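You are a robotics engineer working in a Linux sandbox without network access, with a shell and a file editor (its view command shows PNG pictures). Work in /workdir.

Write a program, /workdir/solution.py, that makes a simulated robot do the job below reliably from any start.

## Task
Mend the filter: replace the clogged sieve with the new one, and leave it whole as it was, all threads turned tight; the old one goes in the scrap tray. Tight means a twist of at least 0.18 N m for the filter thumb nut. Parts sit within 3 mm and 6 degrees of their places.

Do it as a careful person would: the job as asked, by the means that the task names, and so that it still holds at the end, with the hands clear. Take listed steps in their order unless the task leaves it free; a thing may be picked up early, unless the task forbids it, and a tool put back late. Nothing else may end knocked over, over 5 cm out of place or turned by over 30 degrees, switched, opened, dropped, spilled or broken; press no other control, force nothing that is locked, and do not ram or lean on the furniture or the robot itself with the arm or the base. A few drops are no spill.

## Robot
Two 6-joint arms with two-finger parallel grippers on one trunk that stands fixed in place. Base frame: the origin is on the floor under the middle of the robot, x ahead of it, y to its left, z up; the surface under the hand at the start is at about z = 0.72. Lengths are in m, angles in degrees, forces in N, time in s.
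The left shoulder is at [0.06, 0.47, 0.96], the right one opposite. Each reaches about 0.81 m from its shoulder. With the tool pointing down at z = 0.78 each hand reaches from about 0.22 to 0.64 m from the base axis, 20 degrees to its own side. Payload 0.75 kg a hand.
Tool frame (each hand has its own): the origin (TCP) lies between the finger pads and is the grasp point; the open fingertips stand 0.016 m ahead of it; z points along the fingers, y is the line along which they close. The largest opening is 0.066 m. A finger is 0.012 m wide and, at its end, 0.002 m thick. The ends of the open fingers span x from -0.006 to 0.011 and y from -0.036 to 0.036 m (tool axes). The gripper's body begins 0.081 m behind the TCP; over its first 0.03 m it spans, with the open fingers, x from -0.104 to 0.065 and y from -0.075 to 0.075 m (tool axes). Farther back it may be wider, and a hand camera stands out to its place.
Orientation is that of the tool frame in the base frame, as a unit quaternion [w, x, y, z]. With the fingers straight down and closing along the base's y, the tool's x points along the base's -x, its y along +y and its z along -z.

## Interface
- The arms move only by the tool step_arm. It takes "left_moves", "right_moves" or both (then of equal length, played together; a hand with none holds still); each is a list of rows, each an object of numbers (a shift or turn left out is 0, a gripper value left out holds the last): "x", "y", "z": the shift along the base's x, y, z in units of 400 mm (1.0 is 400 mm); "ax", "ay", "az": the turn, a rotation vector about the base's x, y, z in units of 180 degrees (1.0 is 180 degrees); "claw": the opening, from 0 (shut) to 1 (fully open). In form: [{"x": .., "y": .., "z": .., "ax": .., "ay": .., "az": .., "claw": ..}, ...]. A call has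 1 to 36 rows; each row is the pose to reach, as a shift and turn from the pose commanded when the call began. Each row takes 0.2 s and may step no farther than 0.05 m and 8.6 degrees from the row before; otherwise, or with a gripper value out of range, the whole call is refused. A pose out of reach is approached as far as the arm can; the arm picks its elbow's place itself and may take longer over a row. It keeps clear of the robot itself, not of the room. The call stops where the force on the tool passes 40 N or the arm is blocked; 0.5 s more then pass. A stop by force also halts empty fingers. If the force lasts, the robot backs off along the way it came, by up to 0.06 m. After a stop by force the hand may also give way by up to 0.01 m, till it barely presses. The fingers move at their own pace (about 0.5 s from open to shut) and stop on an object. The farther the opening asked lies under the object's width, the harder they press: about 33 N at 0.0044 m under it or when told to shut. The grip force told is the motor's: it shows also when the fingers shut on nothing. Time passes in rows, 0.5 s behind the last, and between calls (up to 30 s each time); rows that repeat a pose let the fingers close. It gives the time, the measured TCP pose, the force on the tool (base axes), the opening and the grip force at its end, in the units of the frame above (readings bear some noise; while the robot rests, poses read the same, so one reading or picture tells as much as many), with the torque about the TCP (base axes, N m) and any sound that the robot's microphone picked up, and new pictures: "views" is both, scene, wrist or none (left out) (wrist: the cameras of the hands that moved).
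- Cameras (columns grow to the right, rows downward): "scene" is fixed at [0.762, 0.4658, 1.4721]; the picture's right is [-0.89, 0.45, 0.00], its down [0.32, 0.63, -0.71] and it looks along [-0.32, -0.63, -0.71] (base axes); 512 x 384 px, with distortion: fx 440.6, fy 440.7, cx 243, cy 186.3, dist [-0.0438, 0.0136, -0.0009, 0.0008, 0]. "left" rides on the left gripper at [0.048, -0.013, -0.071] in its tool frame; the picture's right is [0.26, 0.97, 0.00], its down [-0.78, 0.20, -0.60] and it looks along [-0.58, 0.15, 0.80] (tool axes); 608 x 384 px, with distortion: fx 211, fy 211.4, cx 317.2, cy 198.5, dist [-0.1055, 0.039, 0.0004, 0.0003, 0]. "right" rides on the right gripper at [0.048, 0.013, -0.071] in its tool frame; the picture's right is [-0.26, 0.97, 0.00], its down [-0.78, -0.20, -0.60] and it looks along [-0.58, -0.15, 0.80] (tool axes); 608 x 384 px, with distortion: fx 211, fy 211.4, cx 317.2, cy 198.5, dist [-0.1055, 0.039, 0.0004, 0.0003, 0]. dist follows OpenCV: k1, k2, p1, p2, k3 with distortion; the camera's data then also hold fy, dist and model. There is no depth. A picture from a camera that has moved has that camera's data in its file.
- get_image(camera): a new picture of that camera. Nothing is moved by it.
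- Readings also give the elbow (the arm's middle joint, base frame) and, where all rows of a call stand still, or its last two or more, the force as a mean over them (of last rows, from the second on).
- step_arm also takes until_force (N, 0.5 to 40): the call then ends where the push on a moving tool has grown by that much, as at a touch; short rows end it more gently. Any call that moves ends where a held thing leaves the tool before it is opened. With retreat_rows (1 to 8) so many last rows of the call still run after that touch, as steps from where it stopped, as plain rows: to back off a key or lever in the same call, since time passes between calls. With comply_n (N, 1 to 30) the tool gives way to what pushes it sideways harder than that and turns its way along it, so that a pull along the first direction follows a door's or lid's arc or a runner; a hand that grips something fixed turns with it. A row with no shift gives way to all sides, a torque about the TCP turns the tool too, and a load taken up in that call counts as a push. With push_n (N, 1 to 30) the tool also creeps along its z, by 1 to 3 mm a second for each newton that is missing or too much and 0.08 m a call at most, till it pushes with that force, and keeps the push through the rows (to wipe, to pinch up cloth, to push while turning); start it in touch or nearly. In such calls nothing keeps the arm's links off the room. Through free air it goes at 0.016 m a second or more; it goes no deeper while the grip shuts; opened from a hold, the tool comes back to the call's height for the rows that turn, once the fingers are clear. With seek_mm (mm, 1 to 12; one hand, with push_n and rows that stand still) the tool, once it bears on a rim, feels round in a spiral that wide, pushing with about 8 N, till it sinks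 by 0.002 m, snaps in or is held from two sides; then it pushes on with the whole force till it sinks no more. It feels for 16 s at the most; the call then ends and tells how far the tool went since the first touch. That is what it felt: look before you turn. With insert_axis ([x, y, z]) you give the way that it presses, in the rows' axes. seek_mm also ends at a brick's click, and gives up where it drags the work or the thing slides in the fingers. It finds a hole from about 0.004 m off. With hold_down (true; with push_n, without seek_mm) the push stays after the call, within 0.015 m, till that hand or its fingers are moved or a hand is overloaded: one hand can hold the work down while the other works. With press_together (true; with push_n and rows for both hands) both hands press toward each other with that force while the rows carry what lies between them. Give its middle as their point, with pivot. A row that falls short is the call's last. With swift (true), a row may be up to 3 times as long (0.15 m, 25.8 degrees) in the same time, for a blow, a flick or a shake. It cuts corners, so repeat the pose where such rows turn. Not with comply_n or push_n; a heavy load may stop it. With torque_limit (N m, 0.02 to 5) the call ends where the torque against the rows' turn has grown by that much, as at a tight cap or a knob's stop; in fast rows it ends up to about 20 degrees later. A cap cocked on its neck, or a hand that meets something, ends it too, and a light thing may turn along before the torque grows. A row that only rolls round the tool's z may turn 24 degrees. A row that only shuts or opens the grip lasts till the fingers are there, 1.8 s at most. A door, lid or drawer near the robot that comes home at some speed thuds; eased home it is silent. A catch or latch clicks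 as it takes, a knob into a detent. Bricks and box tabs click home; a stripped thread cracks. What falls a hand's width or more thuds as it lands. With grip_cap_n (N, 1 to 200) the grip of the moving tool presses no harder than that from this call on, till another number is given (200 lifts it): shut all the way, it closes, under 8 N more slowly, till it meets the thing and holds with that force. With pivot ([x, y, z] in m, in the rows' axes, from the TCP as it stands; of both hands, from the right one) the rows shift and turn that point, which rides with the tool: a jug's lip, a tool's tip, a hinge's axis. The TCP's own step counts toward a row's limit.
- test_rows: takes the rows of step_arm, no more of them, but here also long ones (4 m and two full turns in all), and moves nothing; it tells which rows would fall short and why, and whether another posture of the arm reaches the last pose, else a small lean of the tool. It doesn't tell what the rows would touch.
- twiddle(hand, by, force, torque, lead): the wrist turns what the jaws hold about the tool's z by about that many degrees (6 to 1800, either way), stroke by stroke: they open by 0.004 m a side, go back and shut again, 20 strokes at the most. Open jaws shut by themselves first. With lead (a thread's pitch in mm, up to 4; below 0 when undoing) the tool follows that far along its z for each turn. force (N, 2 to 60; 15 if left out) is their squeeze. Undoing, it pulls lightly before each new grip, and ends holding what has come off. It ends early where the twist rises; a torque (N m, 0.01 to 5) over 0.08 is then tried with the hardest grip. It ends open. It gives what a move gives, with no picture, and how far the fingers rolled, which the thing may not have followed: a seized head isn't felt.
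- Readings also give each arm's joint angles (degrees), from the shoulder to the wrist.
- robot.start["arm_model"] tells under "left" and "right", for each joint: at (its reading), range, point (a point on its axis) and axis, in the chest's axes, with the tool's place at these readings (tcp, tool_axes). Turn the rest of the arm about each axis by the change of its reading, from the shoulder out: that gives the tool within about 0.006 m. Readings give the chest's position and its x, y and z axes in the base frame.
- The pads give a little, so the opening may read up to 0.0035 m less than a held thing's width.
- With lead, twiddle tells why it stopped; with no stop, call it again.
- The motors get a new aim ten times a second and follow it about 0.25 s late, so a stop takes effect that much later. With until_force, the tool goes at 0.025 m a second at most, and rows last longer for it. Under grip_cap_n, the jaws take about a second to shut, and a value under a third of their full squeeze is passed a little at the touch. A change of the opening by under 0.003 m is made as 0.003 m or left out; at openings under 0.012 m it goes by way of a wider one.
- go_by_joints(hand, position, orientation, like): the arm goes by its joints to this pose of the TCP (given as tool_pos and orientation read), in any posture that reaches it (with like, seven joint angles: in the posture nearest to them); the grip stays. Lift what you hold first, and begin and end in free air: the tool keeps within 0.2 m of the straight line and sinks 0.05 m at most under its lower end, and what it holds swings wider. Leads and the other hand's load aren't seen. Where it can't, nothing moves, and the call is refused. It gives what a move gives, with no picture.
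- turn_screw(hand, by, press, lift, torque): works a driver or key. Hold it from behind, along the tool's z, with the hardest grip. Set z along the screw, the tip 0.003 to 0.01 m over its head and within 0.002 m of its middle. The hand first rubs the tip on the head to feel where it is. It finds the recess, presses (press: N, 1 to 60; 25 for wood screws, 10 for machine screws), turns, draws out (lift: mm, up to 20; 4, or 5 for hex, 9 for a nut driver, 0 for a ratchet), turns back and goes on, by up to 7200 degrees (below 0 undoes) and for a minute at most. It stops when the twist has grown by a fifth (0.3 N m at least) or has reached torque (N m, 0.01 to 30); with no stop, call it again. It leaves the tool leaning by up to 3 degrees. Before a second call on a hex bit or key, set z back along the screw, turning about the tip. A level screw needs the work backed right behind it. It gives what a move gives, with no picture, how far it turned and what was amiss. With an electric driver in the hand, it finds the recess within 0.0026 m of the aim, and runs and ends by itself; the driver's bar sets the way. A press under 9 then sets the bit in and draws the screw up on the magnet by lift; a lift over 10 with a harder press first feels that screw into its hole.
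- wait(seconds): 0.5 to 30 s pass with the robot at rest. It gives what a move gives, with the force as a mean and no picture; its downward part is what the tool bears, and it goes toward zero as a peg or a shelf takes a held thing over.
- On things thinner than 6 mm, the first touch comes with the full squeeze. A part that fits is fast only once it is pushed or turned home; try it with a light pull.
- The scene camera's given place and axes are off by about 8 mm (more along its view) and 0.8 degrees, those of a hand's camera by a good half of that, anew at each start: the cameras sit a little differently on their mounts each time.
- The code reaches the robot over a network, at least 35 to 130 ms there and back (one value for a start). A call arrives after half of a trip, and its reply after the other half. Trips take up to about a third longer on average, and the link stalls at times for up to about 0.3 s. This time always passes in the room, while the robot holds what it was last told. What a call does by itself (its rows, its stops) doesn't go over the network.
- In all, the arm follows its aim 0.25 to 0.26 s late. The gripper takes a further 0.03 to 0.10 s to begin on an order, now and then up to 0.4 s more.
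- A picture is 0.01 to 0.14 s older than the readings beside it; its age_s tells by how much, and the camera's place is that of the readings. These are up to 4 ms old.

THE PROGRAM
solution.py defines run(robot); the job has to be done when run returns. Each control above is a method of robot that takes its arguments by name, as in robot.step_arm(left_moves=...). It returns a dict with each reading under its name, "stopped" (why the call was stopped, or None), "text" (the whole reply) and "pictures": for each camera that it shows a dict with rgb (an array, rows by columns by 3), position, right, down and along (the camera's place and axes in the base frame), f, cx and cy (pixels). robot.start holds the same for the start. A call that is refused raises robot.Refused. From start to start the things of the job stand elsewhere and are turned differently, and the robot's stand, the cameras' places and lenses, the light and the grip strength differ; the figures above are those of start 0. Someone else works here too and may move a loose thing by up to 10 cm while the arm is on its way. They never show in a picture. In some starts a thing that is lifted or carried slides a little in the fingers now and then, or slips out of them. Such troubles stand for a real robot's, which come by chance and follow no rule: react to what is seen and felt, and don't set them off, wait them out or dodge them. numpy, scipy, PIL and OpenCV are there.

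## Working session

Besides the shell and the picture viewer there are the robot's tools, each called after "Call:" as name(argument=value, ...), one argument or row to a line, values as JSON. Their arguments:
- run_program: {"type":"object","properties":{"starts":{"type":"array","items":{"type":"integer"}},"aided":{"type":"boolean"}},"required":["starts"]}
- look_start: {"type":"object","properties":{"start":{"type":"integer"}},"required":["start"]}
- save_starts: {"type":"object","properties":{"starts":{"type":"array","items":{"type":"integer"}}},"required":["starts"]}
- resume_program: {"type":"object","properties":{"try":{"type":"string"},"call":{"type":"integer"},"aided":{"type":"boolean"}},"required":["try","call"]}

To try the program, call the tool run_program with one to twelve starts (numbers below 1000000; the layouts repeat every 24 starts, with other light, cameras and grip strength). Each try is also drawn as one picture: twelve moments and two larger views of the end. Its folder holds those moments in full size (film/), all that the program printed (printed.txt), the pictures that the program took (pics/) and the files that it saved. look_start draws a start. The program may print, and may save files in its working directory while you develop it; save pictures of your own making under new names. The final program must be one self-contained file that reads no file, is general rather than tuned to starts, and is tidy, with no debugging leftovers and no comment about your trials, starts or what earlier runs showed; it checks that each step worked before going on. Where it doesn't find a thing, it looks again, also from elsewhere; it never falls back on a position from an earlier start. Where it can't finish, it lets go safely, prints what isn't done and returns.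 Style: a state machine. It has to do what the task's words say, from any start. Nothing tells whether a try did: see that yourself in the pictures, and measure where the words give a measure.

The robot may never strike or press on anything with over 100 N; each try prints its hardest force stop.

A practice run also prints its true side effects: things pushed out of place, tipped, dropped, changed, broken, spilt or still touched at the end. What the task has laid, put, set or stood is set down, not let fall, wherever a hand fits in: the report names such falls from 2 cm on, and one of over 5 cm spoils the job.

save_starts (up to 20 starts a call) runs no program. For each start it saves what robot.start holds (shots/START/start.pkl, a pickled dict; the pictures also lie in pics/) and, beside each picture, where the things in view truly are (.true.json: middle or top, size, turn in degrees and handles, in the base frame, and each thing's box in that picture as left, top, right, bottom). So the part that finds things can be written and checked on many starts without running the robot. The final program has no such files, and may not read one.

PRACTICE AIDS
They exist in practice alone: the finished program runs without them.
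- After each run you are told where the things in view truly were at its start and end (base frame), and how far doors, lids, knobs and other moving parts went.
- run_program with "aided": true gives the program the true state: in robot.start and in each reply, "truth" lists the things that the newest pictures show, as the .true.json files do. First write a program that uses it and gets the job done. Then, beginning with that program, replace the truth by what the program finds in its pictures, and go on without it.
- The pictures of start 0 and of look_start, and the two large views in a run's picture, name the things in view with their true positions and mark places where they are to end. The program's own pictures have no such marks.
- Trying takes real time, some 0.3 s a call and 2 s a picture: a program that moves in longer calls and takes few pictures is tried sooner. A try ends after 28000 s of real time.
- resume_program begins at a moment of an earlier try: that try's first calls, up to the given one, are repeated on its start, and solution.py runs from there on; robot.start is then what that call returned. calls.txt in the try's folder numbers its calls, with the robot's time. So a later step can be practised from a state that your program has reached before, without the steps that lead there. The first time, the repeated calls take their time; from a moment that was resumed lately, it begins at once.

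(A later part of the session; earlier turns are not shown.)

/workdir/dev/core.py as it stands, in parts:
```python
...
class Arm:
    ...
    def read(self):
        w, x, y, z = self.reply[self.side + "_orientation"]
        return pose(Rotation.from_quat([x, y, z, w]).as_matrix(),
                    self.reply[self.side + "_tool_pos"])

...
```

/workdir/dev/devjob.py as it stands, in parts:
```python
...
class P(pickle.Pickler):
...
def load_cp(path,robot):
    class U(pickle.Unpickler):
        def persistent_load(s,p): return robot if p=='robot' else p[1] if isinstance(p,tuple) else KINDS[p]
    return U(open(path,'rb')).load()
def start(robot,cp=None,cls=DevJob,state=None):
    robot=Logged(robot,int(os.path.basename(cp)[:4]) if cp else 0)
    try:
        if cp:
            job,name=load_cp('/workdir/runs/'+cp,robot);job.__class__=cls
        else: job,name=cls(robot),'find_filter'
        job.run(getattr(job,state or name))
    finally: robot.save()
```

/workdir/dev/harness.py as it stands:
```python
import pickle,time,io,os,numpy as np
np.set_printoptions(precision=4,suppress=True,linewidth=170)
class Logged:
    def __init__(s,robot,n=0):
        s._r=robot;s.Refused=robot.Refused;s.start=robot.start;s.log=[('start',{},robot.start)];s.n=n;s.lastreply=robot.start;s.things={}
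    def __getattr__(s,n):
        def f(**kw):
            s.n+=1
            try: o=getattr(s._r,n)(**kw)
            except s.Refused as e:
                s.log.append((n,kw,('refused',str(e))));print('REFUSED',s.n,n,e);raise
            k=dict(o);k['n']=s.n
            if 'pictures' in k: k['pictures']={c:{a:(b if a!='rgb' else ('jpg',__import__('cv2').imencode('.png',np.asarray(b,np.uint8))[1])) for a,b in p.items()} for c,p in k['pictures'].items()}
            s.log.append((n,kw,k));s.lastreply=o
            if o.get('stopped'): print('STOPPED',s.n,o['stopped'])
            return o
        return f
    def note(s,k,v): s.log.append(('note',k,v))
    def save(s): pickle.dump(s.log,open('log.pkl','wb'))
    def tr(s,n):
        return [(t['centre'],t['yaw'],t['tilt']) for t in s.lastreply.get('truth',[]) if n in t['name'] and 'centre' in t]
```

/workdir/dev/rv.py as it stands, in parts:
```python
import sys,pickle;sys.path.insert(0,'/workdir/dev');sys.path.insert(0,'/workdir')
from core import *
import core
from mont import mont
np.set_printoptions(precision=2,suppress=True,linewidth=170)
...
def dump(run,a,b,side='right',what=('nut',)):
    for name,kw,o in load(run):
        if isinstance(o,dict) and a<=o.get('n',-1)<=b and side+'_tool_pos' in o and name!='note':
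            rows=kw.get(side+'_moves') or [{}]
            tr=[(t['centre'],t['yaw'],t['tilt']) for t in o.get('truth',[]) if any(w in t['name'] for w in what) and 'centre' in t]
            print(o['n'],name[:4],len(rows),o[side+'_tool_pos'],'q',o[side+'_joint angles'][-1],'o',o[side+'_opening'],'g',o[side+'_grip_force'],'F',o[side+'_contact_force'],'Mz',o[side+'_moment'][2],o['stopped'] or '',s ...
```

Call:
run_program(
  starts=[0,1,3,5,7,9,14,16],
  aided=true,
)

```text
start 0: the program crashed; ended at 0 s after 0 calls; force stops 0; side effects: none; picture: runs/023_start0/film.png
truly, at the start (base frame, m): filter housing middle [0.492, -0.121, 0.78], turned -122.0 degrees; new sieve middle [0.633, 0.131, 0.755], turned -134.0 degrees; baffle ring middle [0.483, -0.115, 0.775], turned -122.0 degrees; filter dome middle [0.483, -0.115, 0.782], turned -122.0 degrees; clamp bar middle [0.483, -0.115, 0.81], turned -122.0 degrees; filter thumb nut middle [0.515, -0.064, 0.823], turned -122.0 degrees; filter thumb nut middle [0.451, -0.166, 0.823], turned -122.0 degrees; scrap tray top [0.33, -0.209, 0.732], turned -134.0 degrees; filter service board middle [0.465, -0.041, 0.724], turned -134.0 degrees; scrap tray middle [0.33, -0.209, 0.74], turned -134.0 degrees; sliding glass door middle [0.542, -0.712, 1.112], slid to 1.15 (shut 0.0, open 1.15)
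truly, at the end (base frame, m): filter housing middle [0.492, -0.121, 0.78], turned -122.0 degrees; new sieve middle [0.633, 0.131, 0.755], turned -134.0 degrees; baffle ring middle [0.483, -0.115, 0.775], turned -122.0 degrees; filter dome middle [0.483, -0.115, 0.782], turned -122.0 degrees; clamp bar middle [0.483, -0.115, 0.81], turned -122.0 degrees; filter thumb nut middle [0.515, -0.064, 0.823], turned -122.0 degrees; filter thumb nut middle [0.451, -0.166, 0.823], turned -122.0 degrees; scrap tray top [0.33, -0.209, 0.732], turned -134.0 degrees; filter service board middle [0.465, -0.041, 0.724], turned -134.0 degrees; scrap tray middle [0.33, -0.209, 0.74], turned -134.0 degrees; sliding glass door middle [0.542, -0.712, 1.112], slid to 1.15 (shut 0.0, open 1.15)
truly, parts that move: sliding glass door slides from 0 (shut) to 1150 (open) mm: 1150 at the start, 1150 to 1150 on the way, 1150 at the end
== 0 t0 find_filter  [1s]
Traceback (most recent call last):
  File "solution.py", line 7, in run
    def run(robot): start(robot,cls=J)
                    ~~~~~^^^^^^^^^^^^^
  File "/workdir/dev/devjob.py", line 38, in start
    job.run(getattr(job,state or name))
    ~~~~~~~^^^^^^^^^^^^^^^^^^^^^^^^^^^^
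  File "/workdir/dev/core.py", line 1161, in run
    self.checkpoint(state)  # DEV
    ~~~~~~~~~~~~~~~^^^^^^^
  File "/workdir/dev/devjob.py", line 17, in checkpoint
    with open('cp/%04d_%s.pkl'%(r.n,name),'wb') as f: P(f).dump((s,name))
                                                      ~~~~~~~~~^^^^^^^^^^
_pickle.PicklingError: Can't pickle <class '<run_path>.J'>: import of module '<run_path>' failed

start 1: the program crashed; ended at 0 s after 0 calls; force stops 0; side effects: none; picture: runs/023_start1/film.png
truly, at the start (base frame, m): filter housing middle [0.441, -0.016, 0.78], turned -130.0 degrees; new sieve middle [0.684, 0.143, 0.755], turned -137.0 degrees; baffle ring middle [0.433, -0.009, 0.775], turned -130.0 degrees; filter dome middle [0.433, -0.009, 0.782], turned -130.0 degrees; clamp bar middle [0.433, -0.009, 0.81], turned -130.0 degrees; filter thumb nut middle [0.472, 0.037, 0.823], turned -130.0 degrees; filter thumb nut middle [0.394, -0.054, 0.823], turned -130.0 degrees; scrap tray top [0.58, -0.118, 0.732], turned -145.0 degrees; filter service board middle [0.509, -0.021, 0.724], turned -137.0 degrees; scrap tray middle [0.58, -0.118, 0.74], turned -145.0 degrees
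truly, at the end (base frame, m): filter housing middle [0.441, -0.016, 0.78], turned -130.0 degrees; new sieve middle [0.684, 0.143, 0.755], turned -137.0 degrees; baffle ring middle [0.433, -0.009, 0.775], turned -130.0 degrees; filter dome middle [0.433, -0.009, 0.782], turned -130.0 degrees; clamp bar middle [0.433, -0.009, 0.81], turned -130.0 degrees; filter thumb nut middle [0.472, 0.037, 0.823], turned -130.0 degrees; filter thumb nut middle [0.394, -0.054, 0.823], turned -130.0 degrees; scrap tray top [0.58, -0.118, 0.732], turned -145.0 degrees; filter service board middle [0.509, -0.021, 0.724], turned -137.0 degrees; scrap tray middle [0.58, -0.118, 0.74], turned -145.0 degrees
== 0 t0 find_filter  [1s]
Traceback (most recent call last):
  File "solution.py", line 7, in run
    def run(robot): start(robot,cls=J)
                    ~~~~~^^^^^^^^^^^^^
  File "/workdir/dev/devjob.py", line 38, in start
    job.run(getattr(job,state or name))
    ~~~~~~~^^^^^^^^^^^^^^^^^^^^^^^^^^^^
  File "/workdir/dev/core.py", line 1161, in run
    self.checkpoint(state)  # DEV
    ~~~~~~~~~~~~~~~^^^^^^^
  File "/workdir/dev/devjob.py", line 17, in checkpoint
    with open('cp/%04d_%s.pkl'%(r.n,name),'wb') as f: P(f).dump((s,name))
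                                                      ~~~~~~~~~^^^^^^^^^^
_pickle.PicklingError: Can't pickle <class '<run_path>.J'>: import of module '<run_path>' failed

start 3: the program crashed; ended at 0 s after 0 calls; force stops 0; side effects: none; picture: runs/023_start3/film.png
truly, at the start (base frame, m): filter housing middle [0.508, 0.137, 0.78], turned -99.0 degrees; new sieve middle [0.408, 0.401, 0.755], turned -83.0 degrees; baffle ring middle [0.497, 0.139, 0.775], turned -99.0 degrees; filter dome middle [0.497, 0.139, 0.782], turned -99.0 degrees; clamp bar middle [0.497, 0.139, 0.81], turned -99.0 degrees; filter thumb nut middle [0.506, 0.198, 0.823], turned -99.0 degrees; filter thumb nut middle [0.487, 0.08, 0.823], turned -99.0 degrees; scrap tray top [0.485, -0.048, 0.732], turned -83.0 degrees; filter service board middle [0.438, 0.162, 0.724], turned -83.0 degrees; scrap tray middle [0.485, -0.048, 0.74], turned -83.0 degrees
truly, at the end (base frame, m): filter housing middle [0.508, 0.137, 0.78], turned -99.0 degrees; new sieve middle [0.408, 0.401, 0.755], turned -83.0 degrees; baffle ring middle [0.497, 0.139, 0.775], turned -99.0 degrees; filter dome middle [0.497, 0.139, 0.782], turned -99.0 degrees; clamp bar middle [0.497, 0.139, 0.81], turned -99.0 degrees; filter thumb nut middle [0.506, 0.198, 0.823], turned -99.0 degrees; filter thumb nut middle [0.487, 0.08, 0.823], turned -99.0 degrees; scrap tray top [0.485, -0.048, 0.732], turned -83.0 degrees; filter service board middle [0.438, 0.162, 0.724], turned -83.0 degrees; scrap tray middle [0.485, -0.048, 0.74], turned -83.0 degrees
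== 0 t0 find_filter  [1s]
Traceback (most recent call last):
  File "solution.py", line 7, in run
    def run(robot): start(robot,cls=J)
                    ~~~~~^^^^^^^^^^^^^
  File "/workdir/dev/devjob.py", line 38, in start
    job.run(getattr(job,state or name))
    ~~~~~~~^^^^^^^^^^^^^^^^^^^^^^^^^^^^
  File "/workdir/dev/core.py", line 1161, in run
    self.checkpoint(state)  # DEV
    ~~~~~~~~~~~~~~~^^^^^^^
  File "/workdir/dev/devjob.py", line 17, in checkpoint
    with open('cp/%04d_%s.pkl'%(r.n,name),'wb') as f: P(f).dump((s,name))
                                                      ~~~~~~~~~^^^^^^^^^^
_pickle.PicklingError: Can't pickle <class '<run_path>.J'>: import of module '<run_path>' failed

start 5: the program crashed; ended at 0 s after 0 calls; force stops 0; side effects: none; picture: runs/023_start5/film.png
truly, at the start (base frame, m): filter housing middle [0.4, -0.067, 0.78], turned -127.0 degrees; new sieve middle [0.634, 0.075, 0.755], turned -136.0 degrees; baffle ring middle [0.392, -0.061, 0.775], turned -127.0 degrees; filter dome middle [0.392, -0.061, 0.782], turned -127.0 degrees; clamp bar middle [0.392, -0.061, 0.81], turned -127.0 degrees; filter thumb nut middle [0.428, -0.013, 0.823], turned -127.0 degrees; filter thumb nut middle [0.355, -0.108, 0.823], turned -127.0 degrees; scrap tray top [0.323, -0.257, 0.732], turned -136.0 degrees; filter service board middle [0.462, -0.093, 0.724], turned -136.0 degrees; filter leaflet middle [0.642, -0.373, 0.853], turned -134.0 degrees; scrap tray middle [0.323, -0.257, 0.74], turned -136.0 degrees
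truly, at the end (base frame, m): filter housing middle [0.4, -0.067, 0.78], turned -127.0 degrees; new sieve middle [0.634, 0.075, 0.755], turned -136.0 degrees; baffle ring middle [0.392, -0.061, 0.775], turned -127.0 degrees; filter dome middle [0.392, -0.061, 0.782], turned -127.0 degrees; clamp bar middle [0.392, -0.061, 0.81], turned -127.0 degrees; filter thumb nut middle [0.428, -0.013, 0.823], turned -127.0 degrees; filter thumb nut middle [0.355, -0.108, 0.823], turned -127.0 degrees; scrap tray top [0.323, -0.257, 0.732], turned -136.0 degrees; filter service board middle [0.462, -0.093, 0.724], turned -136.0 degrees; filter leaflet middle [0.642, -0.373, 0.853], turned -134.0 degrees; scrap tray middle [0.323, -0.257, 0.74], turned -136.0 degrees
== 0 t0 find_filter  [1s]
Traceback (most recent call last):
  File "solution.py", line 7, in run
    def run(robot): start(robot,cls=J)
                    ~~~~~^^^^^^^^^^^^^
  File "/workdir/dev/devjob.py", line 38, in start
    job.run(getattr(job,state or name))
    ~~~~~~~^^^^^^^^^^^^^^^^^^^^^^^^^^^^
  File "/workdir/dev/core.py", line 1161, in run
    self.checkpoint(state)  # DEV
    ~~~~~~~~~~~~~~~^^^^^^^
  File "/workdir/dev/devjob.py", line 17, in checkpoint
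    with open('cp/%04d_%s.pkl'%(r.n,name),'wb') as f: P(f).dump((s,name))
                                                      ~~~~~~~~~^^^^^^^^^^
_pickle.PicklingError: Can't pickle <class '<run_path>.J'>: import of module '<run_path>' failed

start 7: the program crashed; ended at 0 s after 0 calls; force stops 0; side effects: none; picture: runs/023_start7/film.png
truly, at the start (base frame, m): filter housing middle [0.551, 0.116, 0.78], turned -103.0 degrees; new sieve middle [0.467, 0.393, 0.755], turned -90.0 degrees; baffle ring middle [0.54, 0.119, 0.775], turned -103.0 degrees; filter dome middle [0.54, 0.119, 0.782], turned -103.0 degrees; clamp bar middle [0.54, 0.119, 0.81], turned -103.0 degrees; filter thumb nut middle [0.554, 0.177, 0.823], turned -103.0 degrees; filter thumb nut middle [0.527, 0.06, 0.823], turned -103.0 degrees; scrap tray top [0.488, -0.062, 0.732], turned -90.0 degrees; scrap tray middle [0.488, -0.062, 0.74], turned -90.0 degrees; filter service board middle [0.468, 0.153, 0.724], turned -90.0 degrees; filter leaflet middle [0.76, 0.115, 0.853], turned -90.0 degrees
truly, at the end (base frame, m): filter housing middle [0.551, 0.116, 0.78], turned -103.0 degrees; new sieve middle [0.467, 0.393, 0.755], turned -90.0 degrees; baffle ring middle [0.54, 0.119, 0.775], turned -103.0 degrees; filter dome middle [0.54, 0.119, 0.782], turned -103.0 degrees; clamp bar middle [0.54, 0.119, 0.81], turned -103.0 degrees; filter thumb nut middle [0.554, 0.177, 0.823], turned -103.0 degrees; filter thumb nut middle [0.527, 0.06, 0.823], turned -103.0 degrees; scrap tray top [0.488, -0.062, 0.732], turned -90.0 degrees; scrap tray middle [0.488, -0.062, 0.74], turned -90.0 degrees; filter service board middle [0.468, 0.153, 0.724], turned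 -90.0 degrees; filter leaflet middle [0.76, 0.115, 0.853], turned -90.0 degrees
== 0 t0 find_filter  [1s]
Traceback (most recent call last):
  File "solution.py", line 7, in run
    def run(robot): start(robot,cls=J)
                    ~~~~~^^^^^^^^^^^^^
  File "/workdir/dev/devjob.py", line 38, in start
    job.run(getattr(job,state or name))
    ~~~~~~~^^^^^^^^^^^^^^^^^^^^^^^^^^^^
  File "/workdir/dev/core.py", line 1161, in run
    self.checkpoint(state)  # DEV
    ~~~~~~~~~~~~~~~^^^^^^^
  File "/workdir/dev/devjob.py", line 17, in checkpoint
    with open('cp/%04d_%s.pkl'%(r.n,name),'wb') as f: P(f).dump((s,name))
                                                      ~~~~~~~~~^^^^^^^^^^
_pickle.PicklingError: Can't pickle <class '<run_path>.J'>: import of module '<run_path>' failed

start 9: the program crashed; ended at 0 s after 0 calls; force stops 0; side effects: none; picture: runs/023_start9/film.png
truly, at the start (base frame, m): filter housing middle [0.439, -0.045, 0.78], turned -139.0 degrees; new sieve middle [0.648, 0.139, 0.755], turned -139.0 degrees; baffle ring middle [0.432, -0.037, 0.775], turned -139.0 degrees; filter dome middle [0.432, -0.037, 0.782], turned -139.0 degrees; clamp bar middle [0.432, -0.037, 0.81], turned -139.0 degrees; filter thumb nut middle [0.477, 0.002, 0.823], turned -139.0 degrees; filter thumb nut middle [0.387, -0.076, 0.823], turned -139.0 degrees; scrap tray top [0.316, -0.172, 0.732], turned -139.0 degrees; filter service board middle [0.466, -0.017, 0.724], turned -139.0 degrees; scrap tray middle [0.316, -0.172, 0.74], turned -139.0 degrees; filter leaflet middle [0.725, -0.193, 0.853], turned -135.0 degrees
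truly, at the end (base frame, m): filter housing middle [0.439, -0.045, 0.78], turned -139.0 degrees; new sieve middle [0.648, 0.139, 0.755], turned -139.0 degrees; baffle ring middle [0.432, -0.037, 0.775], turned -139.0 degrees; filter dome middle [0.432, -0.037, 0.782], turned -139.0 degrees; clamp bar middle [0.432, -0.037, 0.81], turned -139.0 degrees; filter thumb nut middle [0.477, 0.002, 0.823], turned -139.0 degrees; filter thumb nut middle [0.387, -0.076, 0.823], turned -139.0 degrees; scrap tray top [0.316, -0.172, 0.732], turned -139.0 degrees; filter service board middle [0.466, -0.017, 0.724], turned -139.0 degrees; scrap tray middle [0.316, -0.172, 0.74], turned -139.0 degrees; filter leaflet middle [0.725, -0.193, 0.853], turned -135.0 degrees
== 0 t0 find_filter  [1s]
Traceback (most recent call last):
  File "solution.py", line 7, in run
    def run(robot): start(robot,cls=J)
                    ~~~~~^^^^^^^^^^^^^
  File "/workdir/dev/devjob.py", line 38, in start
    job.run(getattr(job,state or name))
    ~~~~~~~^^^^^^^^^^^^^^^^^^^^^^^^^^^^
  File "/workdir/dev/core.py", line 1161, in run
    self.checkpoint(state)  # DEV
    ~~~~~~~~~~~~~~~^^^^^^^
  File "/workdir/dev/devjob.py", line 17, in checkpoint
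    with open('cp/%04d_%s.pkl'%(r.n,name),'wb') as f: P(f).dump((s,name))
                                                      ~~~~~~~~~^^^^^^^^^^
_pickle.PicklingError: Can't pickle <class '<run_path>.J'>: import of module '<run_path>' failed

start 14: the program crashed; ended at 0 s after 0 calls; force stops 0; side effects: none; picture: runs/023_start14/film.png
truly, at the start (base frame, m): filter housing middle [0.484, -0.093, 0.78], turned -126.0 degrees; new sieve middle [0.654, 0.126, 0.755], turned -132.0 degrees; baffle ring middle [0.476, -0.087, 0.775], turned -126.0 degrees; filter dome middle [0.476, -0.087, 0.782], turned -126.0 degrees; clamp bar middle [0.476, -0.087, 0.81], turned -126.0 degrees; filter thumb nut middle [0.511, -0.038, 0.823], turned -126.0 degrees; filter thumb nut middle [0.441, -0.136, 0.823], turned -126.0 degrees; scrap tray top [0.363, -0.224, 0.732], turned -132.0 degrees; scrap tray middle [0.363, -0.224, 0.74], turned -132.0 degrees; filter service board middle [0.493, -0.052, 0.724], turned -132.0 degrees; filter leaflet middle [0.782, -0.211, 0.853], turned -141.0 degrees
truly, at the end (base frame, m): filter housing middle [0.484, -0.093, 0.78], turned -126.0 degrees; new sieve middle [0.654, 0.126, 0.755], turned -132.0 degrees; baffle ring middle [0.476, -0.087, 0.775], turned -126.0 degrees; filter dome middle [0.476, -0.087, 0.782], turned -126.0 degrees; clamp bar middle [0.476, -0.087, 0.81], turned -126.0 degrees; filter thumb nut middle [0.511, -0.038, 0.823], turned -126.0 degrees; filter thumb nut middle [0.441, -0.136, 0.823], turned -126.0 degrees; scrap tray top [0.363, -0.224, 0.732], turned -132.0 degrees; scrap tray middle [0.363, -0.224, 0.74], turned -132.0 degrees; filter service board middle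 [0.493, -0.052, 0.724], turned -132.0 degrees; filter leaflet middle [0.782, -0.211, 0.853], turned -141.0 degrees
== 0 t0 find_filter  [1s]
Traceback (most recent call last):
  File "solution.py", line 7, in run
    def run(robot): start(robot,cls=J)
                    ~~~~~^^^^^^^^^^^^^
  File "/workdir/dev/devjob.py", line 38, in start
    job.run(getattr(job,state or name))
    ~~~~~~~^^^^^^^^^^^^^^^^^^^^^^^^^^^^
  File "/workdir/dev/core.py", line 1161, in run
    self.checkpoint(state)  # DEV
    ~~~~~~~~~~~~~~~^^^^^^^
  File "/workdir/dev/devjob.py", line 17, in checkpoint
    with open('cp/%04d_%s.pkl'%(r.n,name),'wb') as f: P(f).dump((s,name))
                                                      ~~~~~~~~~^^^^^^^^^^
_pickle.PicklingError: Can't pickle <class '<run_path>.J'>: import of module '<run_path>' failed

start 16: the program crashed; ended at 0 s after 0 calls; force stops 0; side effects: none; picture: runs/023_start16/film.png
truly, at the start (base frame, m): filter housing middle [0.469, 0.127, 0.78], turned -85.0 degrees; new sieve middle [0.404, 0.4, 0.755], turned -88.0 degrees; baffle ring middle [0.458, 0.126, 0.775], turned -85.0 degrees; filter dome middle [0.458, 0.126, 0.782], turned -85.0 degrees; clamp bar middle [0.458, 0.126, 0.81], turned -85.0 degrees; filter thumb nut middle [0.454, 0.186, 0.823], turned -85.0 degrees; filter thumb nut middle [0.463, 0.066, 0.823], turned -85.0 degrees; scrap tray top [0.442, -0.054, 0.732], turned -88.0 degrees; scrap tray middle [0.442, -0.054, 0.74], turned -88.0 degrees; filter service board middle [0.413, 0.16, 0.724], turned -88.0 degrees
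truly, at the end (base frame, m): filter housing middle [0.469, 0.127, 0.78], turned -85.0 degrees; new sieve middle [0.404, 0.4, 0.755], turned -88.0 degrees; baffle ring middle [0.458, 0.126, 0.775], turned -85.0 degrees; filter dome middle [0.458, 0.126, 0.782], turned -85.0 degrees; clamp bar middle [0.458, 0.126, 0.81], turned -85.0 degrees; filter thumb nut middle [0.454, 0.186, 0.823], turned -85.0 degrees; filter thumb nut middle [0.463, 0.066, 0.823], turned -85.0 degrees; scrap tray top [0.442, -0.054, 0.732], turned -88.0 degrees; scrap tray middle [0.442, -0.054, 0.74], turned -88.0 degrees; filter service board middle [0.413, 0.16, 0.724], turned -88.0 degrees
== 0 t0 find_filter  [1s]
Traceback (most recent call last):
  File "solution.py", line 7, in run
    def run(robot): start(robot,cls=J)
                    ~~~~~^^^^^^^^^^^^^
  File "/workdir/dev/devjob.py", line 38, in start
    job.run(getattr(job,state or name))
    ~~~~~~~^^^^^^^^^^^^^^^^^^^^^^^^^^^^
  File "/workdir/dev/core.py", line 1161, in run
    self.checkpoint(state)  # DEV
    ~~~~~~~~~~~~~~~^^^^^^^
  File "/workdir/dev/devjob.py", line 17, in checkpoint
    with open('cp/%04d_%s.pkl'%(r.n,name),'wb') as f: P(f).dump((s,name))
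                                                      ~~~~~~~~~^^^^^^^^^^
_pickle.PicklingError: Can't pickle <class '<run_path>.J'>: import of module '<run_path>' failed
```

```bash
cd /workdir && python - <<'E'
p='dev/devjob.py';s=open(p).read()
s=s.replace("P(f).dump((s,name))","P(f).dump(({k:(v.__name__ if callable(v) and k!='robot' else v) for k,v in s.__dict__.items()},name))")
s=s.replace('''            job,name=load_cp('/workdir/runs/'+cp,robot);job.__class__=cls
''','''            d,name=load_cp('/workdir/runs/'+cp,robot);job=cls(robot)
            if not isinstance(d,dict): d=d.__dict__
            job.__dict__.update(d)
            if 'onward' in d: job.onward=getattr(job,d['onward'] if isinstance(d['onward'],str) else d['onward'].__name__)
''')
s=s.replace('''    try:
        if cp:''','''    import sys
    real=sys.stdout;sys.stdout=open('log.txt','w')
    try:
        if cp:''')
s=s.replace('''    finally: robot.save()''','''    finally:
        robot.save();sys.stdout.close();sys.stdout=real
        L=open('log.txt').read().splitlines()
        for l in [l for l in L if not l.startswith(('==','  '))][-8:]+[l for l in L if l.startswith('==')][-1:]: print(l[:160])''')
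open(p,'w').write(s)
E
rm -rf runs/023_*
```

```text
(no output)
```

Call:
run_program(
  starts=[0,1,3,5,7,9,14,16],
  aided=true,
)

```text
start 0: the program ran to its end; ended at 238 s after 166 calls; force stops 0; side effects: sf base is still touched; picture: runs/024_start0/film.png
truly, at the start (base frame, m): filter housing middle [0.492, -0.121, 0.78], turned -122.0 degrees; new sieve middle [0.633, 0.131, 0.755], turned -134.0 degrees; baffle ring middle [0.483, -0.115, 0.775], turned -122.0 degrees; filter dome middle [0.483, -0.115, 0.782], turned -122.0 degrees; clamp bar middle [0.483, -0.115, 0.81], turned -122.0 degrees; filter thumb nut middle [0.515, -0.064, 0.823], turned -122.0 degrees; filter thumb nut middle [0.451, -0.166, 0.823], turned -122.0 degrees; scrap tray top [0.33, -0.209, 0.732], turned -134.0 degrees; filter service board middle [0.465, -0.041, 0.724], turned -134.0 degrees; scrap tray middle [0.33, -0.209, 0.74], turned -134.0 degrees; sliding glass door middle [0.542, -0.712, 1.112], slid to 1.15 (shut 0.0, open 1.15)
truly, at the end (base frame, m): filter housing middle [0.491, -0.119, 0.78], turned -123.0 degrees; new sieve middle [0.633, 0.131, 0.755], turned -134.0 degrees; baffle ring middle [0.482, -0.113, 0.775], turned -123.0 degrees; filter dome middle [0.482, -0.113, 0.782], turned -123.0 degrees; clamp bar middle [0.482, -0.113, 0.81], turned -123.0 degrees; filter thumb nut middle [0.711, 0.019, 0.735], turned -170.0 degrees; filter thumb nut middle [0.449, -0.163, 0.823], turned -123.0 degrees; clogged sieve middle [0.482, -0.113, 0.771], turned -123.0 degrees; scrap tray top [0.33, -0.209, 0.732], turned -134.0 degrees; filter service board middle [0.465, -0.041, 0.724], turned -134.0 degrees; scrap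 tray middle [0.33, -0.209, 0.74], turned -134.0 degrees; filter leaflet middle [0.761, -0.202, 0.853], turned -135.0 degrees
truly, parts that move: sliding glass door slides from 0 (shut) to 1150 (open) mm: 1150 at the start, 1150 to 1150 on the way, 1150 at the end
Setback: the fingers missed the thumb nut
== 166 t238 recover thumb nut +0.06 [12s]

start 1: the program ran to its end; ended at 243 s after 156 calls; force stops 0; side effects: sf base is still touched; picture: runs/024_start1/film.png
truly, at the start (base frame, m): filter housing middle [0.441, -0.016, 0.78], turned -130.0 degrees; new sieve middle [0.684, 0.143, 0.755], turned -137.0 degrees; baffle ring middle [0.433, -0.009, 0.775], turned -130.0 degrees; filter dome middle [0.433, -0.009, 0.782], turned -130.0 degrees; clamp bar middle [0.433, -0.009, 0.81], turned -130.0 degrees; filter thumb nut middle [0.472, 0.037, 0.823], turned -130.0 degrees; filter thumb nut middle [0.394, -0.054, 0.823], turned -130.0 degrees; scrap tray top [0.58, -0.118, 0.732], turned -145.0 degrees; filter service board middle [0.509, -0.021, 0.724], turned -137.0 degrees; scrap tray middle [0.58, -0.118, 0.74], turned -145.0 degrees
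truly, at the end (base frame, m): filter housing middle [0.441, -0.014, 0.78], turned -129.0 degrees; new sieve middle [0.684, 0.143, 0.755], turned -137.0 degrees; baffle ring middle [0.432, -0.007, 0.775], turned -129.0 degrees; filter dome middle [0.432, -0.007, 0.782], turned -129.0 degrees; clamp bar middle [0.432, -0.007, 0.81], turned -129.0 degrees; filter thumb nut middle [0.512, 0.0, 0.735], turned -106.0 degrees; filter thumb nut middle [0.395, -0.053, 0.823], turned -129.0 degrees; scrap tray top [0.58, -0.118, 0.732], turned -145.0 degrees; filter service board middle [0.51, -0.021, 0.724], turned -137.0 degrees; scrap tray middle [0.58, -0.118, 0.74], turned -145.0 degrees; sliding glass door middle [0.612, -0.712, 1.112], slid to 1.15 (shut 0.0, open 1.15); filter leaflet middle [0.836, -0.163, 0.853], turned -129.0 degrees; caddy leaflet middle [0.314, -0.78, 0.853], turned -135.0 degrees
truly, parts that move: sliding glass door slides from 0 (shut) to 1150 (open) mm: 1150 at the start, 1150 to 1150 on the way, 1150 at the end
Setback: the fingers missed the thumb nut
== 156 t242 recover thumb nut +0.06 [10s]

start 3: the program ran to its end; ended at 403 s after 270 calls; force stops 0; side effects: sf base is still touched; picture: runs/024_start3/film.png
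truly, at the start (base frame, m): filter housing middle [0.508, 0.137, 0.78], turned -99.0 degrees; new sieve middle [0.408, 0.401, 0.755], turned -83.0 degrees; baffle ring middle [0.497, 0.139, 0.775], turned -99.0 degrees; filter dome middle [0.497, 0.139, 0.782], turned -99.0 degrees; clamp bar middle [0.497, 0.139, 0.81], turned -99.0 degrees; filter thumb nut middle [0.506, 0.198, 0.823], turned -99.0 degrees; filter thumb nut middle [0.487, 0.08, 0.823], turned -99.0 degrees; scrap tray top [0.485, -0.048, 0.732], turned -83.0 degrees; filter service board middle [0.438, 0.162, 0.724], turned -83.0 degrees; scrap tray middle [0.485, -0.048, 0.74], turned -83.0 degrees
truly, at the end (base frame, m): filter housing middle [0.507, 0.137, 0.78], turned -99.0 degrees; new sieve middle [0.408, 0.4, 0.755], turned -83.0 degrees; baffle ring middle [0.496, 0.139, 0.775], turned -99.0 degrees; filter dome middle [0.496, 0.139, 0.782], turned -99.0 degrees; clamp bar middle [0.496, 0.139, 0.81], turned -99.0 degrees; filter thumb nut middle [0.503, 0.389, 0.735], turned 40.0 degrees; filter thumb nut middle [0.51, 0.034, 0.735], turned 49.0 degrees; scrap tray top [0.485, -0.049, 0.732], turned -83.0 degrees; filter service board middle [0.438, 0.162, 0.724], turned -83.0 degrees; scrap tray middle [0.485, -0.049, 0.74], turned -83.0 degrees; filter leaflet middle [0.751, 0.289, 0.853], turned -90.0 degrees; cassette set-up board middle [0.66, 0.16, 0.525], turned -90.0 degrees
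Setback: the fingers missed the thumb nut
== 270 t403 recover thumb nut -0.06 [13s]

start 5: the program ran to its end; ended at 389 s after 270 calls; force stops 0; side effects: sf nut1 is still touched; picture: runs/024_start5/film.png
truly, at the start (base frame, m): filter housing middle [0.4, -0.067, 0.78], turned -127.0 degrees; new sieve middle [0.634, 0.075, 0.755], turned -136.0 degrees; baffle ring middle [0.392, -0.061, 0.775], turned -127.0 degrees; filter dome middle [0.392, -0.061, 0.782], turned -127.0 degrees; clamp bar middle [0.392, -0.061, 0.81], turned -127.0 degrees; filter thumb nut middle [0.428, -0.013, 0.823], turned -127.0 degrees; filter thumb nut middle [0.355, -0.108, 0.823], turned -127.0 degrees; scrap tray top [0.323, -0.257, 0.732], turned -136.0 degrees; filter service board middle [0.462, -0.093, 0.724], turned -136.0 degrees; filter leaflet middle [0.642, -0.373, 0.853], turned -134.0 degrees; scrap tray middle [0.323, -0.257, 0.74], turned -136.0 degrees
truly, at the end (base frame, m): filter housing middle [0.399, -0.067, 0.781], turned -128.0 degrees; new sieve middle [0.634, 0.075, 0.755], turned -136.0 degrees; baffle ring middle [0.39, -0.061, 0.775], turned -128.0 degrees; filter dome middle [0.39, -0.06, 0.782], turned -128.0 degrees; clamp bar middle [0.39, -0.06, 0.81], turned -128.0 degrees; filter thumb nut middle [0.54, -0.184, 0.735], turned -119.0 degrees; filter thumb nut middle [0.353, -0.107, 0.832], turned -8.0 degrees; scrap tray top [0.323, -0.257, 0.732], turned -136.0 degrees; filter service board middle [0.462, -0.093, 0.724], turned -136.0 degrees; scrap tray middle [0.323, -0.257, 0.74], turned -136.0 degrees; filter leaflet middle [0.642, -0.373, 0.853], turned -134.0 degrees
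truly, parts that move: sliding glass door slides from 0 (shut) to 1150 (open) mm: 1150 at the start, 1150 to 1150 on the way, 1150 at the end
Setback: the thumb nut doesn't come up
== 270 t389 recover thumb nut -0.06 [12s]

start 7: the program ran to its end; ended at 552 s after 431 calls; force stops 0; side effects: sf sieve is still touched; sf sieve does not stay where it was left; picture: runs/024_start7/film.png
truly, at the start (base frame, m): filter housing middle [0.551, 0.116, 0.78], turned -103.0 degrees; new sieve middle [0.467, 0.393, 0.755], turned -90.0 degrees; baffle ring middle [0.54, 0.119, 0.775], turned -103.0 degrees; filter dome middle [0.54, 0.119, 0.782], turned -103.0 degrees; clamp bar middle [0.54, 0.119, 0.81], turned -103.0 degrees; filter thumb nut middle [0.554, 0.177, 0.823], turned -103.0 degrees; filter thumb nut middle [0.527, 0.06, 0.823], turned -103.0 degrees; scrap tray top [0.488, -0.062, 0.732], turned -90.0 degrees; scrap tray middle [0.488, -0.062, 0.74], turned -90.0 degrees; filter service board middle [0.468, 0.153, 0.724], turned -90.0 degrees; filter leaflet middle [0.76, 0.115, 0.853], turned -90.0 degrees
truly, at the end (base frame, m): filter housing middle [0.55, 0.116, 0.78], turned -104.0 degrees; new sieve middle [0.54, 0.117, 0.802], turned -98.0 degrees; baffle ring middle [0.55, 0.287, 0.736], turned -66.0 degrees; filter dome middle [0.436, 0.318, 0.766], turned -109.0 degrees; clamp bar middle [0.394, 0.128, 0.734], turned -75.0 degrees; filter thumb nut middle [0.569, 0.361, 0.735], turned 48.0 degrees; filter thumb nut middle [0.375, -0.005, 0.735], turned -43.0 degrees; clogged sieve middle [0.465, -0.027, 0.759], turned -135.0 degrees; scrap tray top [0.489, -0.063, 0.732], turned -90.0 degrees;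 filter service board middle [0.468, 0.152, 0.724], turned -90.0 degrees; scrap tray middle [0.489, -0.063, 0.74], turned -90.0 degrees; filter leaflet middle [0.76, 0.115, 0.853], turned -90.0 degrees
Setback: enough
== 431 t0 recover new sieve +0.00 [19s]

start 9: the program ran to its end; ended at 470 s after 349 calls; force stops 0; side effects: sf baffle is still touched; picture: runs/024_start9/film.png
truly, at the start (base frame, m): filter housing middle [0.439, -0.045, 0.78], turned -139.0 degrees; new sieve middle [0.648, 0.139, 0.755], turned -139.0 degrees; baffle ring middle [0.432, -0.037, 0.775], turned -139.0 degrees; filter dome middle [0.432, -0.037, 0.782], turned -139.0 degrees; clamp bar middle [0.432, -0.037, 0.81], turned -139.0 degrees; filter thumb nut middle [0.477, 0.002, 0.823], turned -139.0 degrees; filter thumb nut middle [0.387, -0.076, 0.823], turned -139.0 degrees; scrap tray top [0.316, -0.172, 0.732], turned -139.0 degrees; filter service board middle [0.466, -0.017, 0.724], turned -139.0 degrees; scrap tray middle [0.316, -0.172, 0.74], turned -139.0 degrees; filter leaflet middle [0.725, -0.193, 0.853], turned -135.0 degrees
truly, at the end (base frame, m): filter housing middle [0.438, -0.045, 0.78], turned -138.0 degrees; new sieve middle [0.648, 0.139, 0.755], turned -139.0 degrees; baffle ring middle [0.431, -0.037, 0.775], turned -138.0 degrees; filter dome middle [0.513, -0.114, 0.766], turned -151.0 degrees; clamp bar middle [0.274, -0.045, 0.734], turned -124.0 degrees; filter thumb nut middle [0.367, 0.054, 0.735], turned -87.0 degrees; filter thumb nut middle [0.411, -0.226, 0.735], turned -47.0 degrees; clogged sieve middle [0.431, -0.037, 0.771], turned -138.0 degrees; scrap tray top [0.316, -0.172, 0.732], turned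 -139.0 degrees; filter service board middle [0.466, -0.017, 0.724], turned -139.0 degrees; scrap tray middle [0.316, -0.172, 0.74], turned -139.0 degrees; filter leaflet middle [0.725, -0.193, 0.853], turned -135.0 degrees
truly, parts that move: sliding glass door slides from 0 (shut) to 1150 (open) mm: 1150 at the start, 1150 to 1150 on the way, 1150 at the end
Setback: the baffle ring doesn't come up
== 349 t470 recover baffle ring +0.00 [16s]

start 14: the program ran to its end; ended at 241 s after 163 calls; force stops 0; side effects: sf base is still touched; picture: runs/024_start14/film.png
truly, at the start (base frame, m): filter housing middle [0.484, -0.093, 0.78], turned -126.0 degrees; new sieve middle [0.654, 0.126, 0.755], turned -132.0 degrees; baffle ring middle [0.476, -0.087, 0.775], turned -126.0 degrees; filter dome middle [0.476, -0.087, 0.782], turned -126.0 degrees; clamp bar middle [0.476, -0.087, 0.81], turned -126.0 degrees; filter thumb nut middle [0.511, -0.038, 0.823], turned -126.0 degrees; filter thumb nut middle [0.441, -0.136, 0.823], turned -126.0 degrees; scrap tray top [0.363, -0.224, 0.732], turned -132.0 degrees; scrap tray middle [0.363, -0.224, 0.74], turned -132.0 degrees; filter service board middle [0.493, -0.052, 0.724], turned -132.0 degrees; filter leaflet middle [0.782, -0.211, 0.853], turned -141.0 degrees
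truly, at the end (base frame, m): filter housing middle [0.484, -0.093, 0.78], turned -125.0 degrees; new sieve middle [0.654, 0.126, 0.755], turned -132.0 degrees; baffle ring middle [0.475, -0.087, 0.775], turned -125.0 degrees; filter dome middle [0.475, -0.087, 0.782], turned -125.0 degrees; clamp bar middle [0.475, -0.087, 0.81], turned -125.0 degrees; filter thumb nut middle [0.594, 0.023, 0.735], turned 60.0 degrees; filter thumb nut middle [0.44, -0.136, 0.823], turned -125.0 degrees; clogged sieve middle [0.475, -0.087, 0.771], turned -125.0 degrees; scrap tray top [0.363, -0.225, 0.732], turned -132.0 degrees; filter service board middle [0.493, -0.052, 0.724], turned -132.0 degrees; scrap tray middle [0.363, -0.225, 0.74], turned -132.0 degrees; filter leaflet middle [0.782, -0.211, 0.853], turned -141.0 degrees
truly, parts that move: sliding glass door slides from 0 (shut) to 1150 (open) mm: 1150 at the start, 1150 to 1150 on the way, 1150 at the end
Setback: the fingers missed the thumb nut
== 163 t241 recover thumb nut +0.06 [11s]

start 16: the program ran to its end; ended at 400 s after 279 calls; force stops 0; side effects: sf base is still touched; picture: runs/024_start16/film.png
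truly, at the start (base frame, m): filter housing middle [0.469, 0.127, 0.78], turned -85.0 degrees; new sieve middle [0.404, 0.4, 0.755], turned -88.0 degrees; baffle ring middle [0.458, 0.126, 0.775], turned -85.0 degrees; filter dome middle [0.458, 0.126, 0.782], turned -85.0 degrees; clamp bar middle [0.458, 0.126, 0.81], turned -85.0 degrees; filter thumb nut middle [0.454, 0.186, 0.823], turned -85.0 degrees; filter thumb nut middle [0.463, 0.066, 0.823], turned -85.0 degrees; scrap tray top [0.442, -0.054, 0.732], turned -88.0 degrees; scrap tray middle [0.442, -0.054, 0.74], turned -88.0 degrees; filter service board middle [0.413, 0.16, 0.724], turned -88.0 degrees
truly, at the end (base frame, m): filter housing middle [0.469, 0.126, 0.78], turned -85.0 degrees; new sieve middle [0.404, 0.4, 0.755], turned -88.0 degrees; baffle ring middle [0.458, 0.125, 0.775], turned -85.0 degrees; filter dome middle [0.458, 0.125, 0.782], turned -85.0 degrees; clamp bar middle [0.458, 0.125, 0.81], turned -85.0 degrees; filter thumb nut middle [0.479, 0.372, 0.735], turned 70.0 degrees; filter thumb nut middle [0.56, 0.088, 0.735], turned 95.0 degrees; scrap tray top [0.442, -0.054, 0.732], turned -88.0 degrees; filter service board middle [0.413, 0.16, 0.724], turned -88.0 degrees; scrap tray middle [0.442, -0.054, 0.74], turned -88.0 degrees; filter leaflet middle [0.762, 0.297, 0.853], turned -90.0 degrees
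Setback: the fingers missed the thumb nut
== 279 t400 recover thumb nut -0.06 [12s]
```

```bash
cd /workdir; for s in 0 1 3 14 16; do echo "--- $s"; grep -v " roll " runs/024_start$s/log.txt | tail -9 | cut -c1-150; done
```

```text
--- 0
   135 r grasped 3.2  o27.2 F [15.7,13.6,1.4] Mz 0.02 ([0.515,-0.063,0.829],50.0,0)
   144 r track q0.76 n282 [-0.1 -0.2 0.9 | -0.2 -0.0 0.1] o45.4 F [-4.8,-4.3,-1.9] Mz 0.09 ([0.515,-0.063,0.83],4.0,0)
   149 r grasped 0.7  o27.2 F [1.1,1.3,0.0] Mz -0.04 ([0.515,-0.063,0.83],4.0,0)
   154 r pull 6.7  o25.5 F [-1.1,-1.8,-4.8] Mz 0.1 ([0.515,-0.063,0.841],-40.0,4)
== 157 t226 choose thumb nut +0.06 [11s]
== 157 t226 take thumb nut +0.06 [11s]
   159 r track q0.62 n173 [-0.0 -0.4 -0.0 | -0.0 0.0 -0.1] o45.4 F [17.7,15.0,-1.3] Mz 0.15 ([0.449,-0.163,0.823],-123.0,0)
Setback: the fingers missed the thumb nut
== 166 t238 recover thumb nut +0.06 [12s]
--- 1
   127 l grasped 0.7  o26.7 F [-9.5,10.3,-3.7] Mz 0.03 ([0.47,0.04,0.829],49.0,0)
   136 l track q0.62 n235 [-0.3 0.5 0.6 | 0.1 -0.0 -0.1] o45.3 F [-6.6,7.2,-2.4] Mz 0.08 ([0.47,0.04,0.83],6.0,0)
   141 l grasped 0.7  o27.0 F [7.7,-9.1,1.4] Mz 0.0 ([0.47,0.04,0.83],6.0,0)
   146 l pull 10.9  o25.4 F [-3.9,3.8,-4.6] Mz 0.03 ([0.47,0.04,0.843],-39.0,3)
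== 149 t231 choose thumb nut +0.06 [10s]
== 149 t231 take thumb nut +0.06 [10s]
   151 l track q0.67 n234 [-0.2 -0.5 0.5 | -0.0 -0.1 -0.2] o45.3 F [14.0,-16.1,-1.9] Mz 0.07 ([0.512,0.0,0.735],-106.0,0)
Setback: the fingers missed the thumb nut
== 156 t242 recover thumb nut +0.06 [10s]
--- 3
   239 l grasped 0.6  o26.9 F [10.5,-9.5,0.7] Mz 0.03 ([0.487,0.08,0.829],100.0,0)
   248 l track q0.73 n150 [-0.5 0.4 0.3 | 0.2 0.1 -0.2] o45.1 F [-4.6,4.2,-1.0] Mz 0.05 ([0.487,0.08,0.83],62.0,0)
   255 l grasped 0.7  o27.3 F [12.4,-11.2,2.0] Mz -0.05 ([0.487,0.08,0.83],62.0,0)
   260 l pull 8.0  o27.3 F [-0.4,-0.8,-4.7] Mz -0.02 ([0.487,0.08,0.843],31.0,1)
== 263 t392 choose thumb nut -0.06 [13s]
== 263 t392 take thumb nut -0.06 [13s]
   265 l track q0.58 n193 [0.7 -0.4 0.3 | -0.0 -0.0 0.2] o45.1 F [1.8,-2.4,-4.2] Mz 0.1 ([0.51,0.034,0.735],49.0,180)
Setback: the fingers missed the thumb nut
== 270 t403 recover thumb nut -0.06 [13s]
--- 14
   122 r grasped 0.5  o27.0 F [13.6,13.1,1.6] Mz 0.05 ([0.51,-0.038,0.829],7.0,0)
   131 r track q0.77 n300 [-0.5 0.4 1.2 | 0.1 0.2 0.3] o45.4 F [0.0,0.3,0.3] Mz 0.05 ([0.51,-0.038,0.83],-38.0,0)
   143 r grasped 1.2  o27.2 F [1.1,-0.6,-0.3] Mz 0.06 ([0.51,-0.038,0.83],-38.0,0)
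   148 r pull 6.3  o26.4 F [0.8,1.4,-5.0] Mz 0.01 ([0.509,-0.037,0.841],-82.0,5)
== 151 t226 choose thumb nut +0.06 [10s]
== 151 t226 take thumb nut +0.06 [10s]
   153 r track q0.61 n149 [-0.0 -0.1 0.1 | -0.1 0.0 -0.1] o45.4 F [-1.7,-2.8,-3.5] Mz 0.08 ([0.594,0.023,0.735],60.0,180)
Setback: the fingers missed the thumb nut
== 163 t241 recover thumb nut +0.06 [11s]
--- 16
   251 l grasped 0.8  o27.2 F [-5.3,6.2,-3.2] Mz 0.03 ([0.463,0.066,0.829],112.0,0)
   260 l track q0.72 n111 [-0.3 -0.2 0.3 | 0.1 0.1 0.2] o45.2 F [-1.2,1.5,-1.8] Mz 0.13 ([0.463,0.066,0.83],82.0,0)
   263 l grasped 1.0  o25.2 F [-3.8,4.2,-0.4] Mz -0.02 ([0.463,0.066,0.83],82.0,0)
   268 l pull 9.4  o25.2 F [14.0,-14.9,-2.5] Mz 0.13 ([0.464,0.065,0.841],51.0,1)
== 271 t388 choose thumb nut -0.06 [12s]
== 271 t388 take thumb nut -0.06 [12s]
   273 l track q0.53 n178 [0.5 0.2 -0.1 | 0.1 0.0 -1.0] o45.2 F [-4.9,4.5,-0.3] Mz 0.13 ([0.56,0.088,0.735],95.0,0)
Setback: the fingers missed the thumb nut
== 279 t400 recover thumb nut -0.06 [12s]
```

```bash
cd /workdir && for s in 5 9; do echo "--- $s"; grep -v " roll " runs/024_start$s/log.txt | tail -10 | cut -c1-150; done; grep -h " pull " runs/024_start*/log.txt | cut -c1-120
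```

```text
--- 5
   237 r track q0.77 n161 [-0.2 -0.3 0.2 | -0.1 0.2 -0.1] o45.3 F [-1.7,-1.1,-1.4] Mz 0.05 ([0.355,-0.108,0.829],62.0,0)
   240 r grasped 0.6  o27.0 F [1.9,3.2,-0.1] Mz -0.04 ([0.355,-0.108,0.829],62.0,0)
   249 r track q0.77 n168 [-0.3 -0.2 0.2 | -0.1 0.2 -0.0] o45.0 F [2.5,4.1,-0.1] Mz 0.06 ([0.355,-0.108,0.83],30.0,0)
   254 r grasped 0.3  o27.0 F [1.1,2.8,0.6] Mz 0.0 ([0.355,-0.108,0.83],30.0,0)
   259 r pull 6.3  o27.0 F [0.6,0.4,-5.7] Mz 0.08 ([0.356,-0.108,0.837],-1.0,1)
== 262 t377 choose thumb nut -0.06 [12s]
== 262 t377 take thumb nut -0.06 [12s]
   264 r track q0.86 n262 [-0.6 0.2 0.9 | -0.0 -0.1 -0.1] o45.0 F [-0.2,-1.4,-4.9] Mz 0.1 ([0.355,-0.108,0.831],-2.0,0)
Setback: the thumb nut doesn't come up
== 270 t389 recover thumb nut -0.06 [12s]
--- 9
== 328 t449 set_down filter dome +0.00 [16s]
   332 r hold q0.49 n26 [1.1 0.0 -0.1 | 0.0 -0.6 0.0] o20.2 F [2.1,0.6,2.8] Mz 0.07 ([0.513,-0.115,0.806],-151.0,0)
   332 r hold q0.53 n26 [1.3 0.1 0.7 | 0.1 -1.1 0.0] o20.2 F [2.1,0.6,2.8] Mz 0.07 ([0.513,-0.115,0.806],-151.0,0)
   335 r rests -1.0  o20.2 F [-0.1,-0.1,7.4] Mz -0.04 ([0.514,-0.114,0.766],-151.0,0)
   338 r recognise filter dome q0.93 n53 [0.1 0.4 0.4 | -0.1 -0.1 -0.2] o40.3 F [1.1,1.5,-5.2] Mz 0.08 ([0.513,-0.114,0.766],-151.0,0)
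== 338 t0 choose filter dome +0.00 [16s]
== 338 t0 take baffle ring +0.00 [16s]
   340 r track q0.73 n238 [0.8 0.4 0.1 | 0.1 -0.1 -0.1] o65.3 F [4.3,4.6,2.1] Mz -0.15 ([0.431,-0.037,0.775],-138.0,0)
Setback: the baffle ring doesn't come up
== 349 t470 recover baffle ring +0.00 [16s]
   154 r pull 6.7  o25.5 F [-1.1,-1.8,-4.8] Mz 0.1 ([0.515,-0.063,0.841],-40.0,4)
   146 l pull 10.9  o25.4 F [-3.9,3.8,-4.6] Mz 0.03 ([0.47,0.04,0.843],-39.0,3)
   148 r pull 6.3  o26.4 F [0.8,1.4,-5.0] Mz 0.01 ([0.509,-0.037,0.841],-82.0,5)
   132 l pull 6.0  o26.4 F [0.6,-0.8,-6.9] Mz 0.05 ([0.454,0.186,0.837],48.0,0)
   268 l pull 9.4  o25.2 F [14.0,-14.9,-2.5] Mz 0.13 ([0.464,0.065,0.841],51.0,1)
   130 l pull 7.7  o25.2 F [-1.0,0.9,-5.7] Mz -0.04 ([0.507,0.198,0.839],23.0,1)
   260 l pull 8.0  o27.3 F [-0.4,-0.8,-4.7] Mz -0.02 ([0.487,0.08,0.843],31.0,1)
   140 r pull 5.8  o25.5 F [0.9,2.1,-5.7] Mz 0.11 ([0.427,-0.013,0.837],-28.0,2)
   259 r pull 6.3  o27.0 F [0.6,0.4,-5.7] Mz 0.08 ([0.356,-0.108,0.837],-1.0,1)
   150 l pull 4.0  o25.3 F [0.3,0.0,-6.0] Mz -0.01 ([0.553,0.178,0.835],24.0,1)
   280 l pull 7.1  o25.6 F [0.0,-0.9,-5.7] Mz 0.11 ([0.527,0.06,0.839],-33.0,3)
   149 r pull 7.0  o26.4 F [0.4,-0.1,-5.4] Mz 0.15 ([0.477,0.001,0.84],-74.0,6)
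   274 r pull 7.5  o25.7 F [3.9,3.6,-5.1] Mz 0.17 ([0.387,-0.075,0.839],-34.0,1)
```

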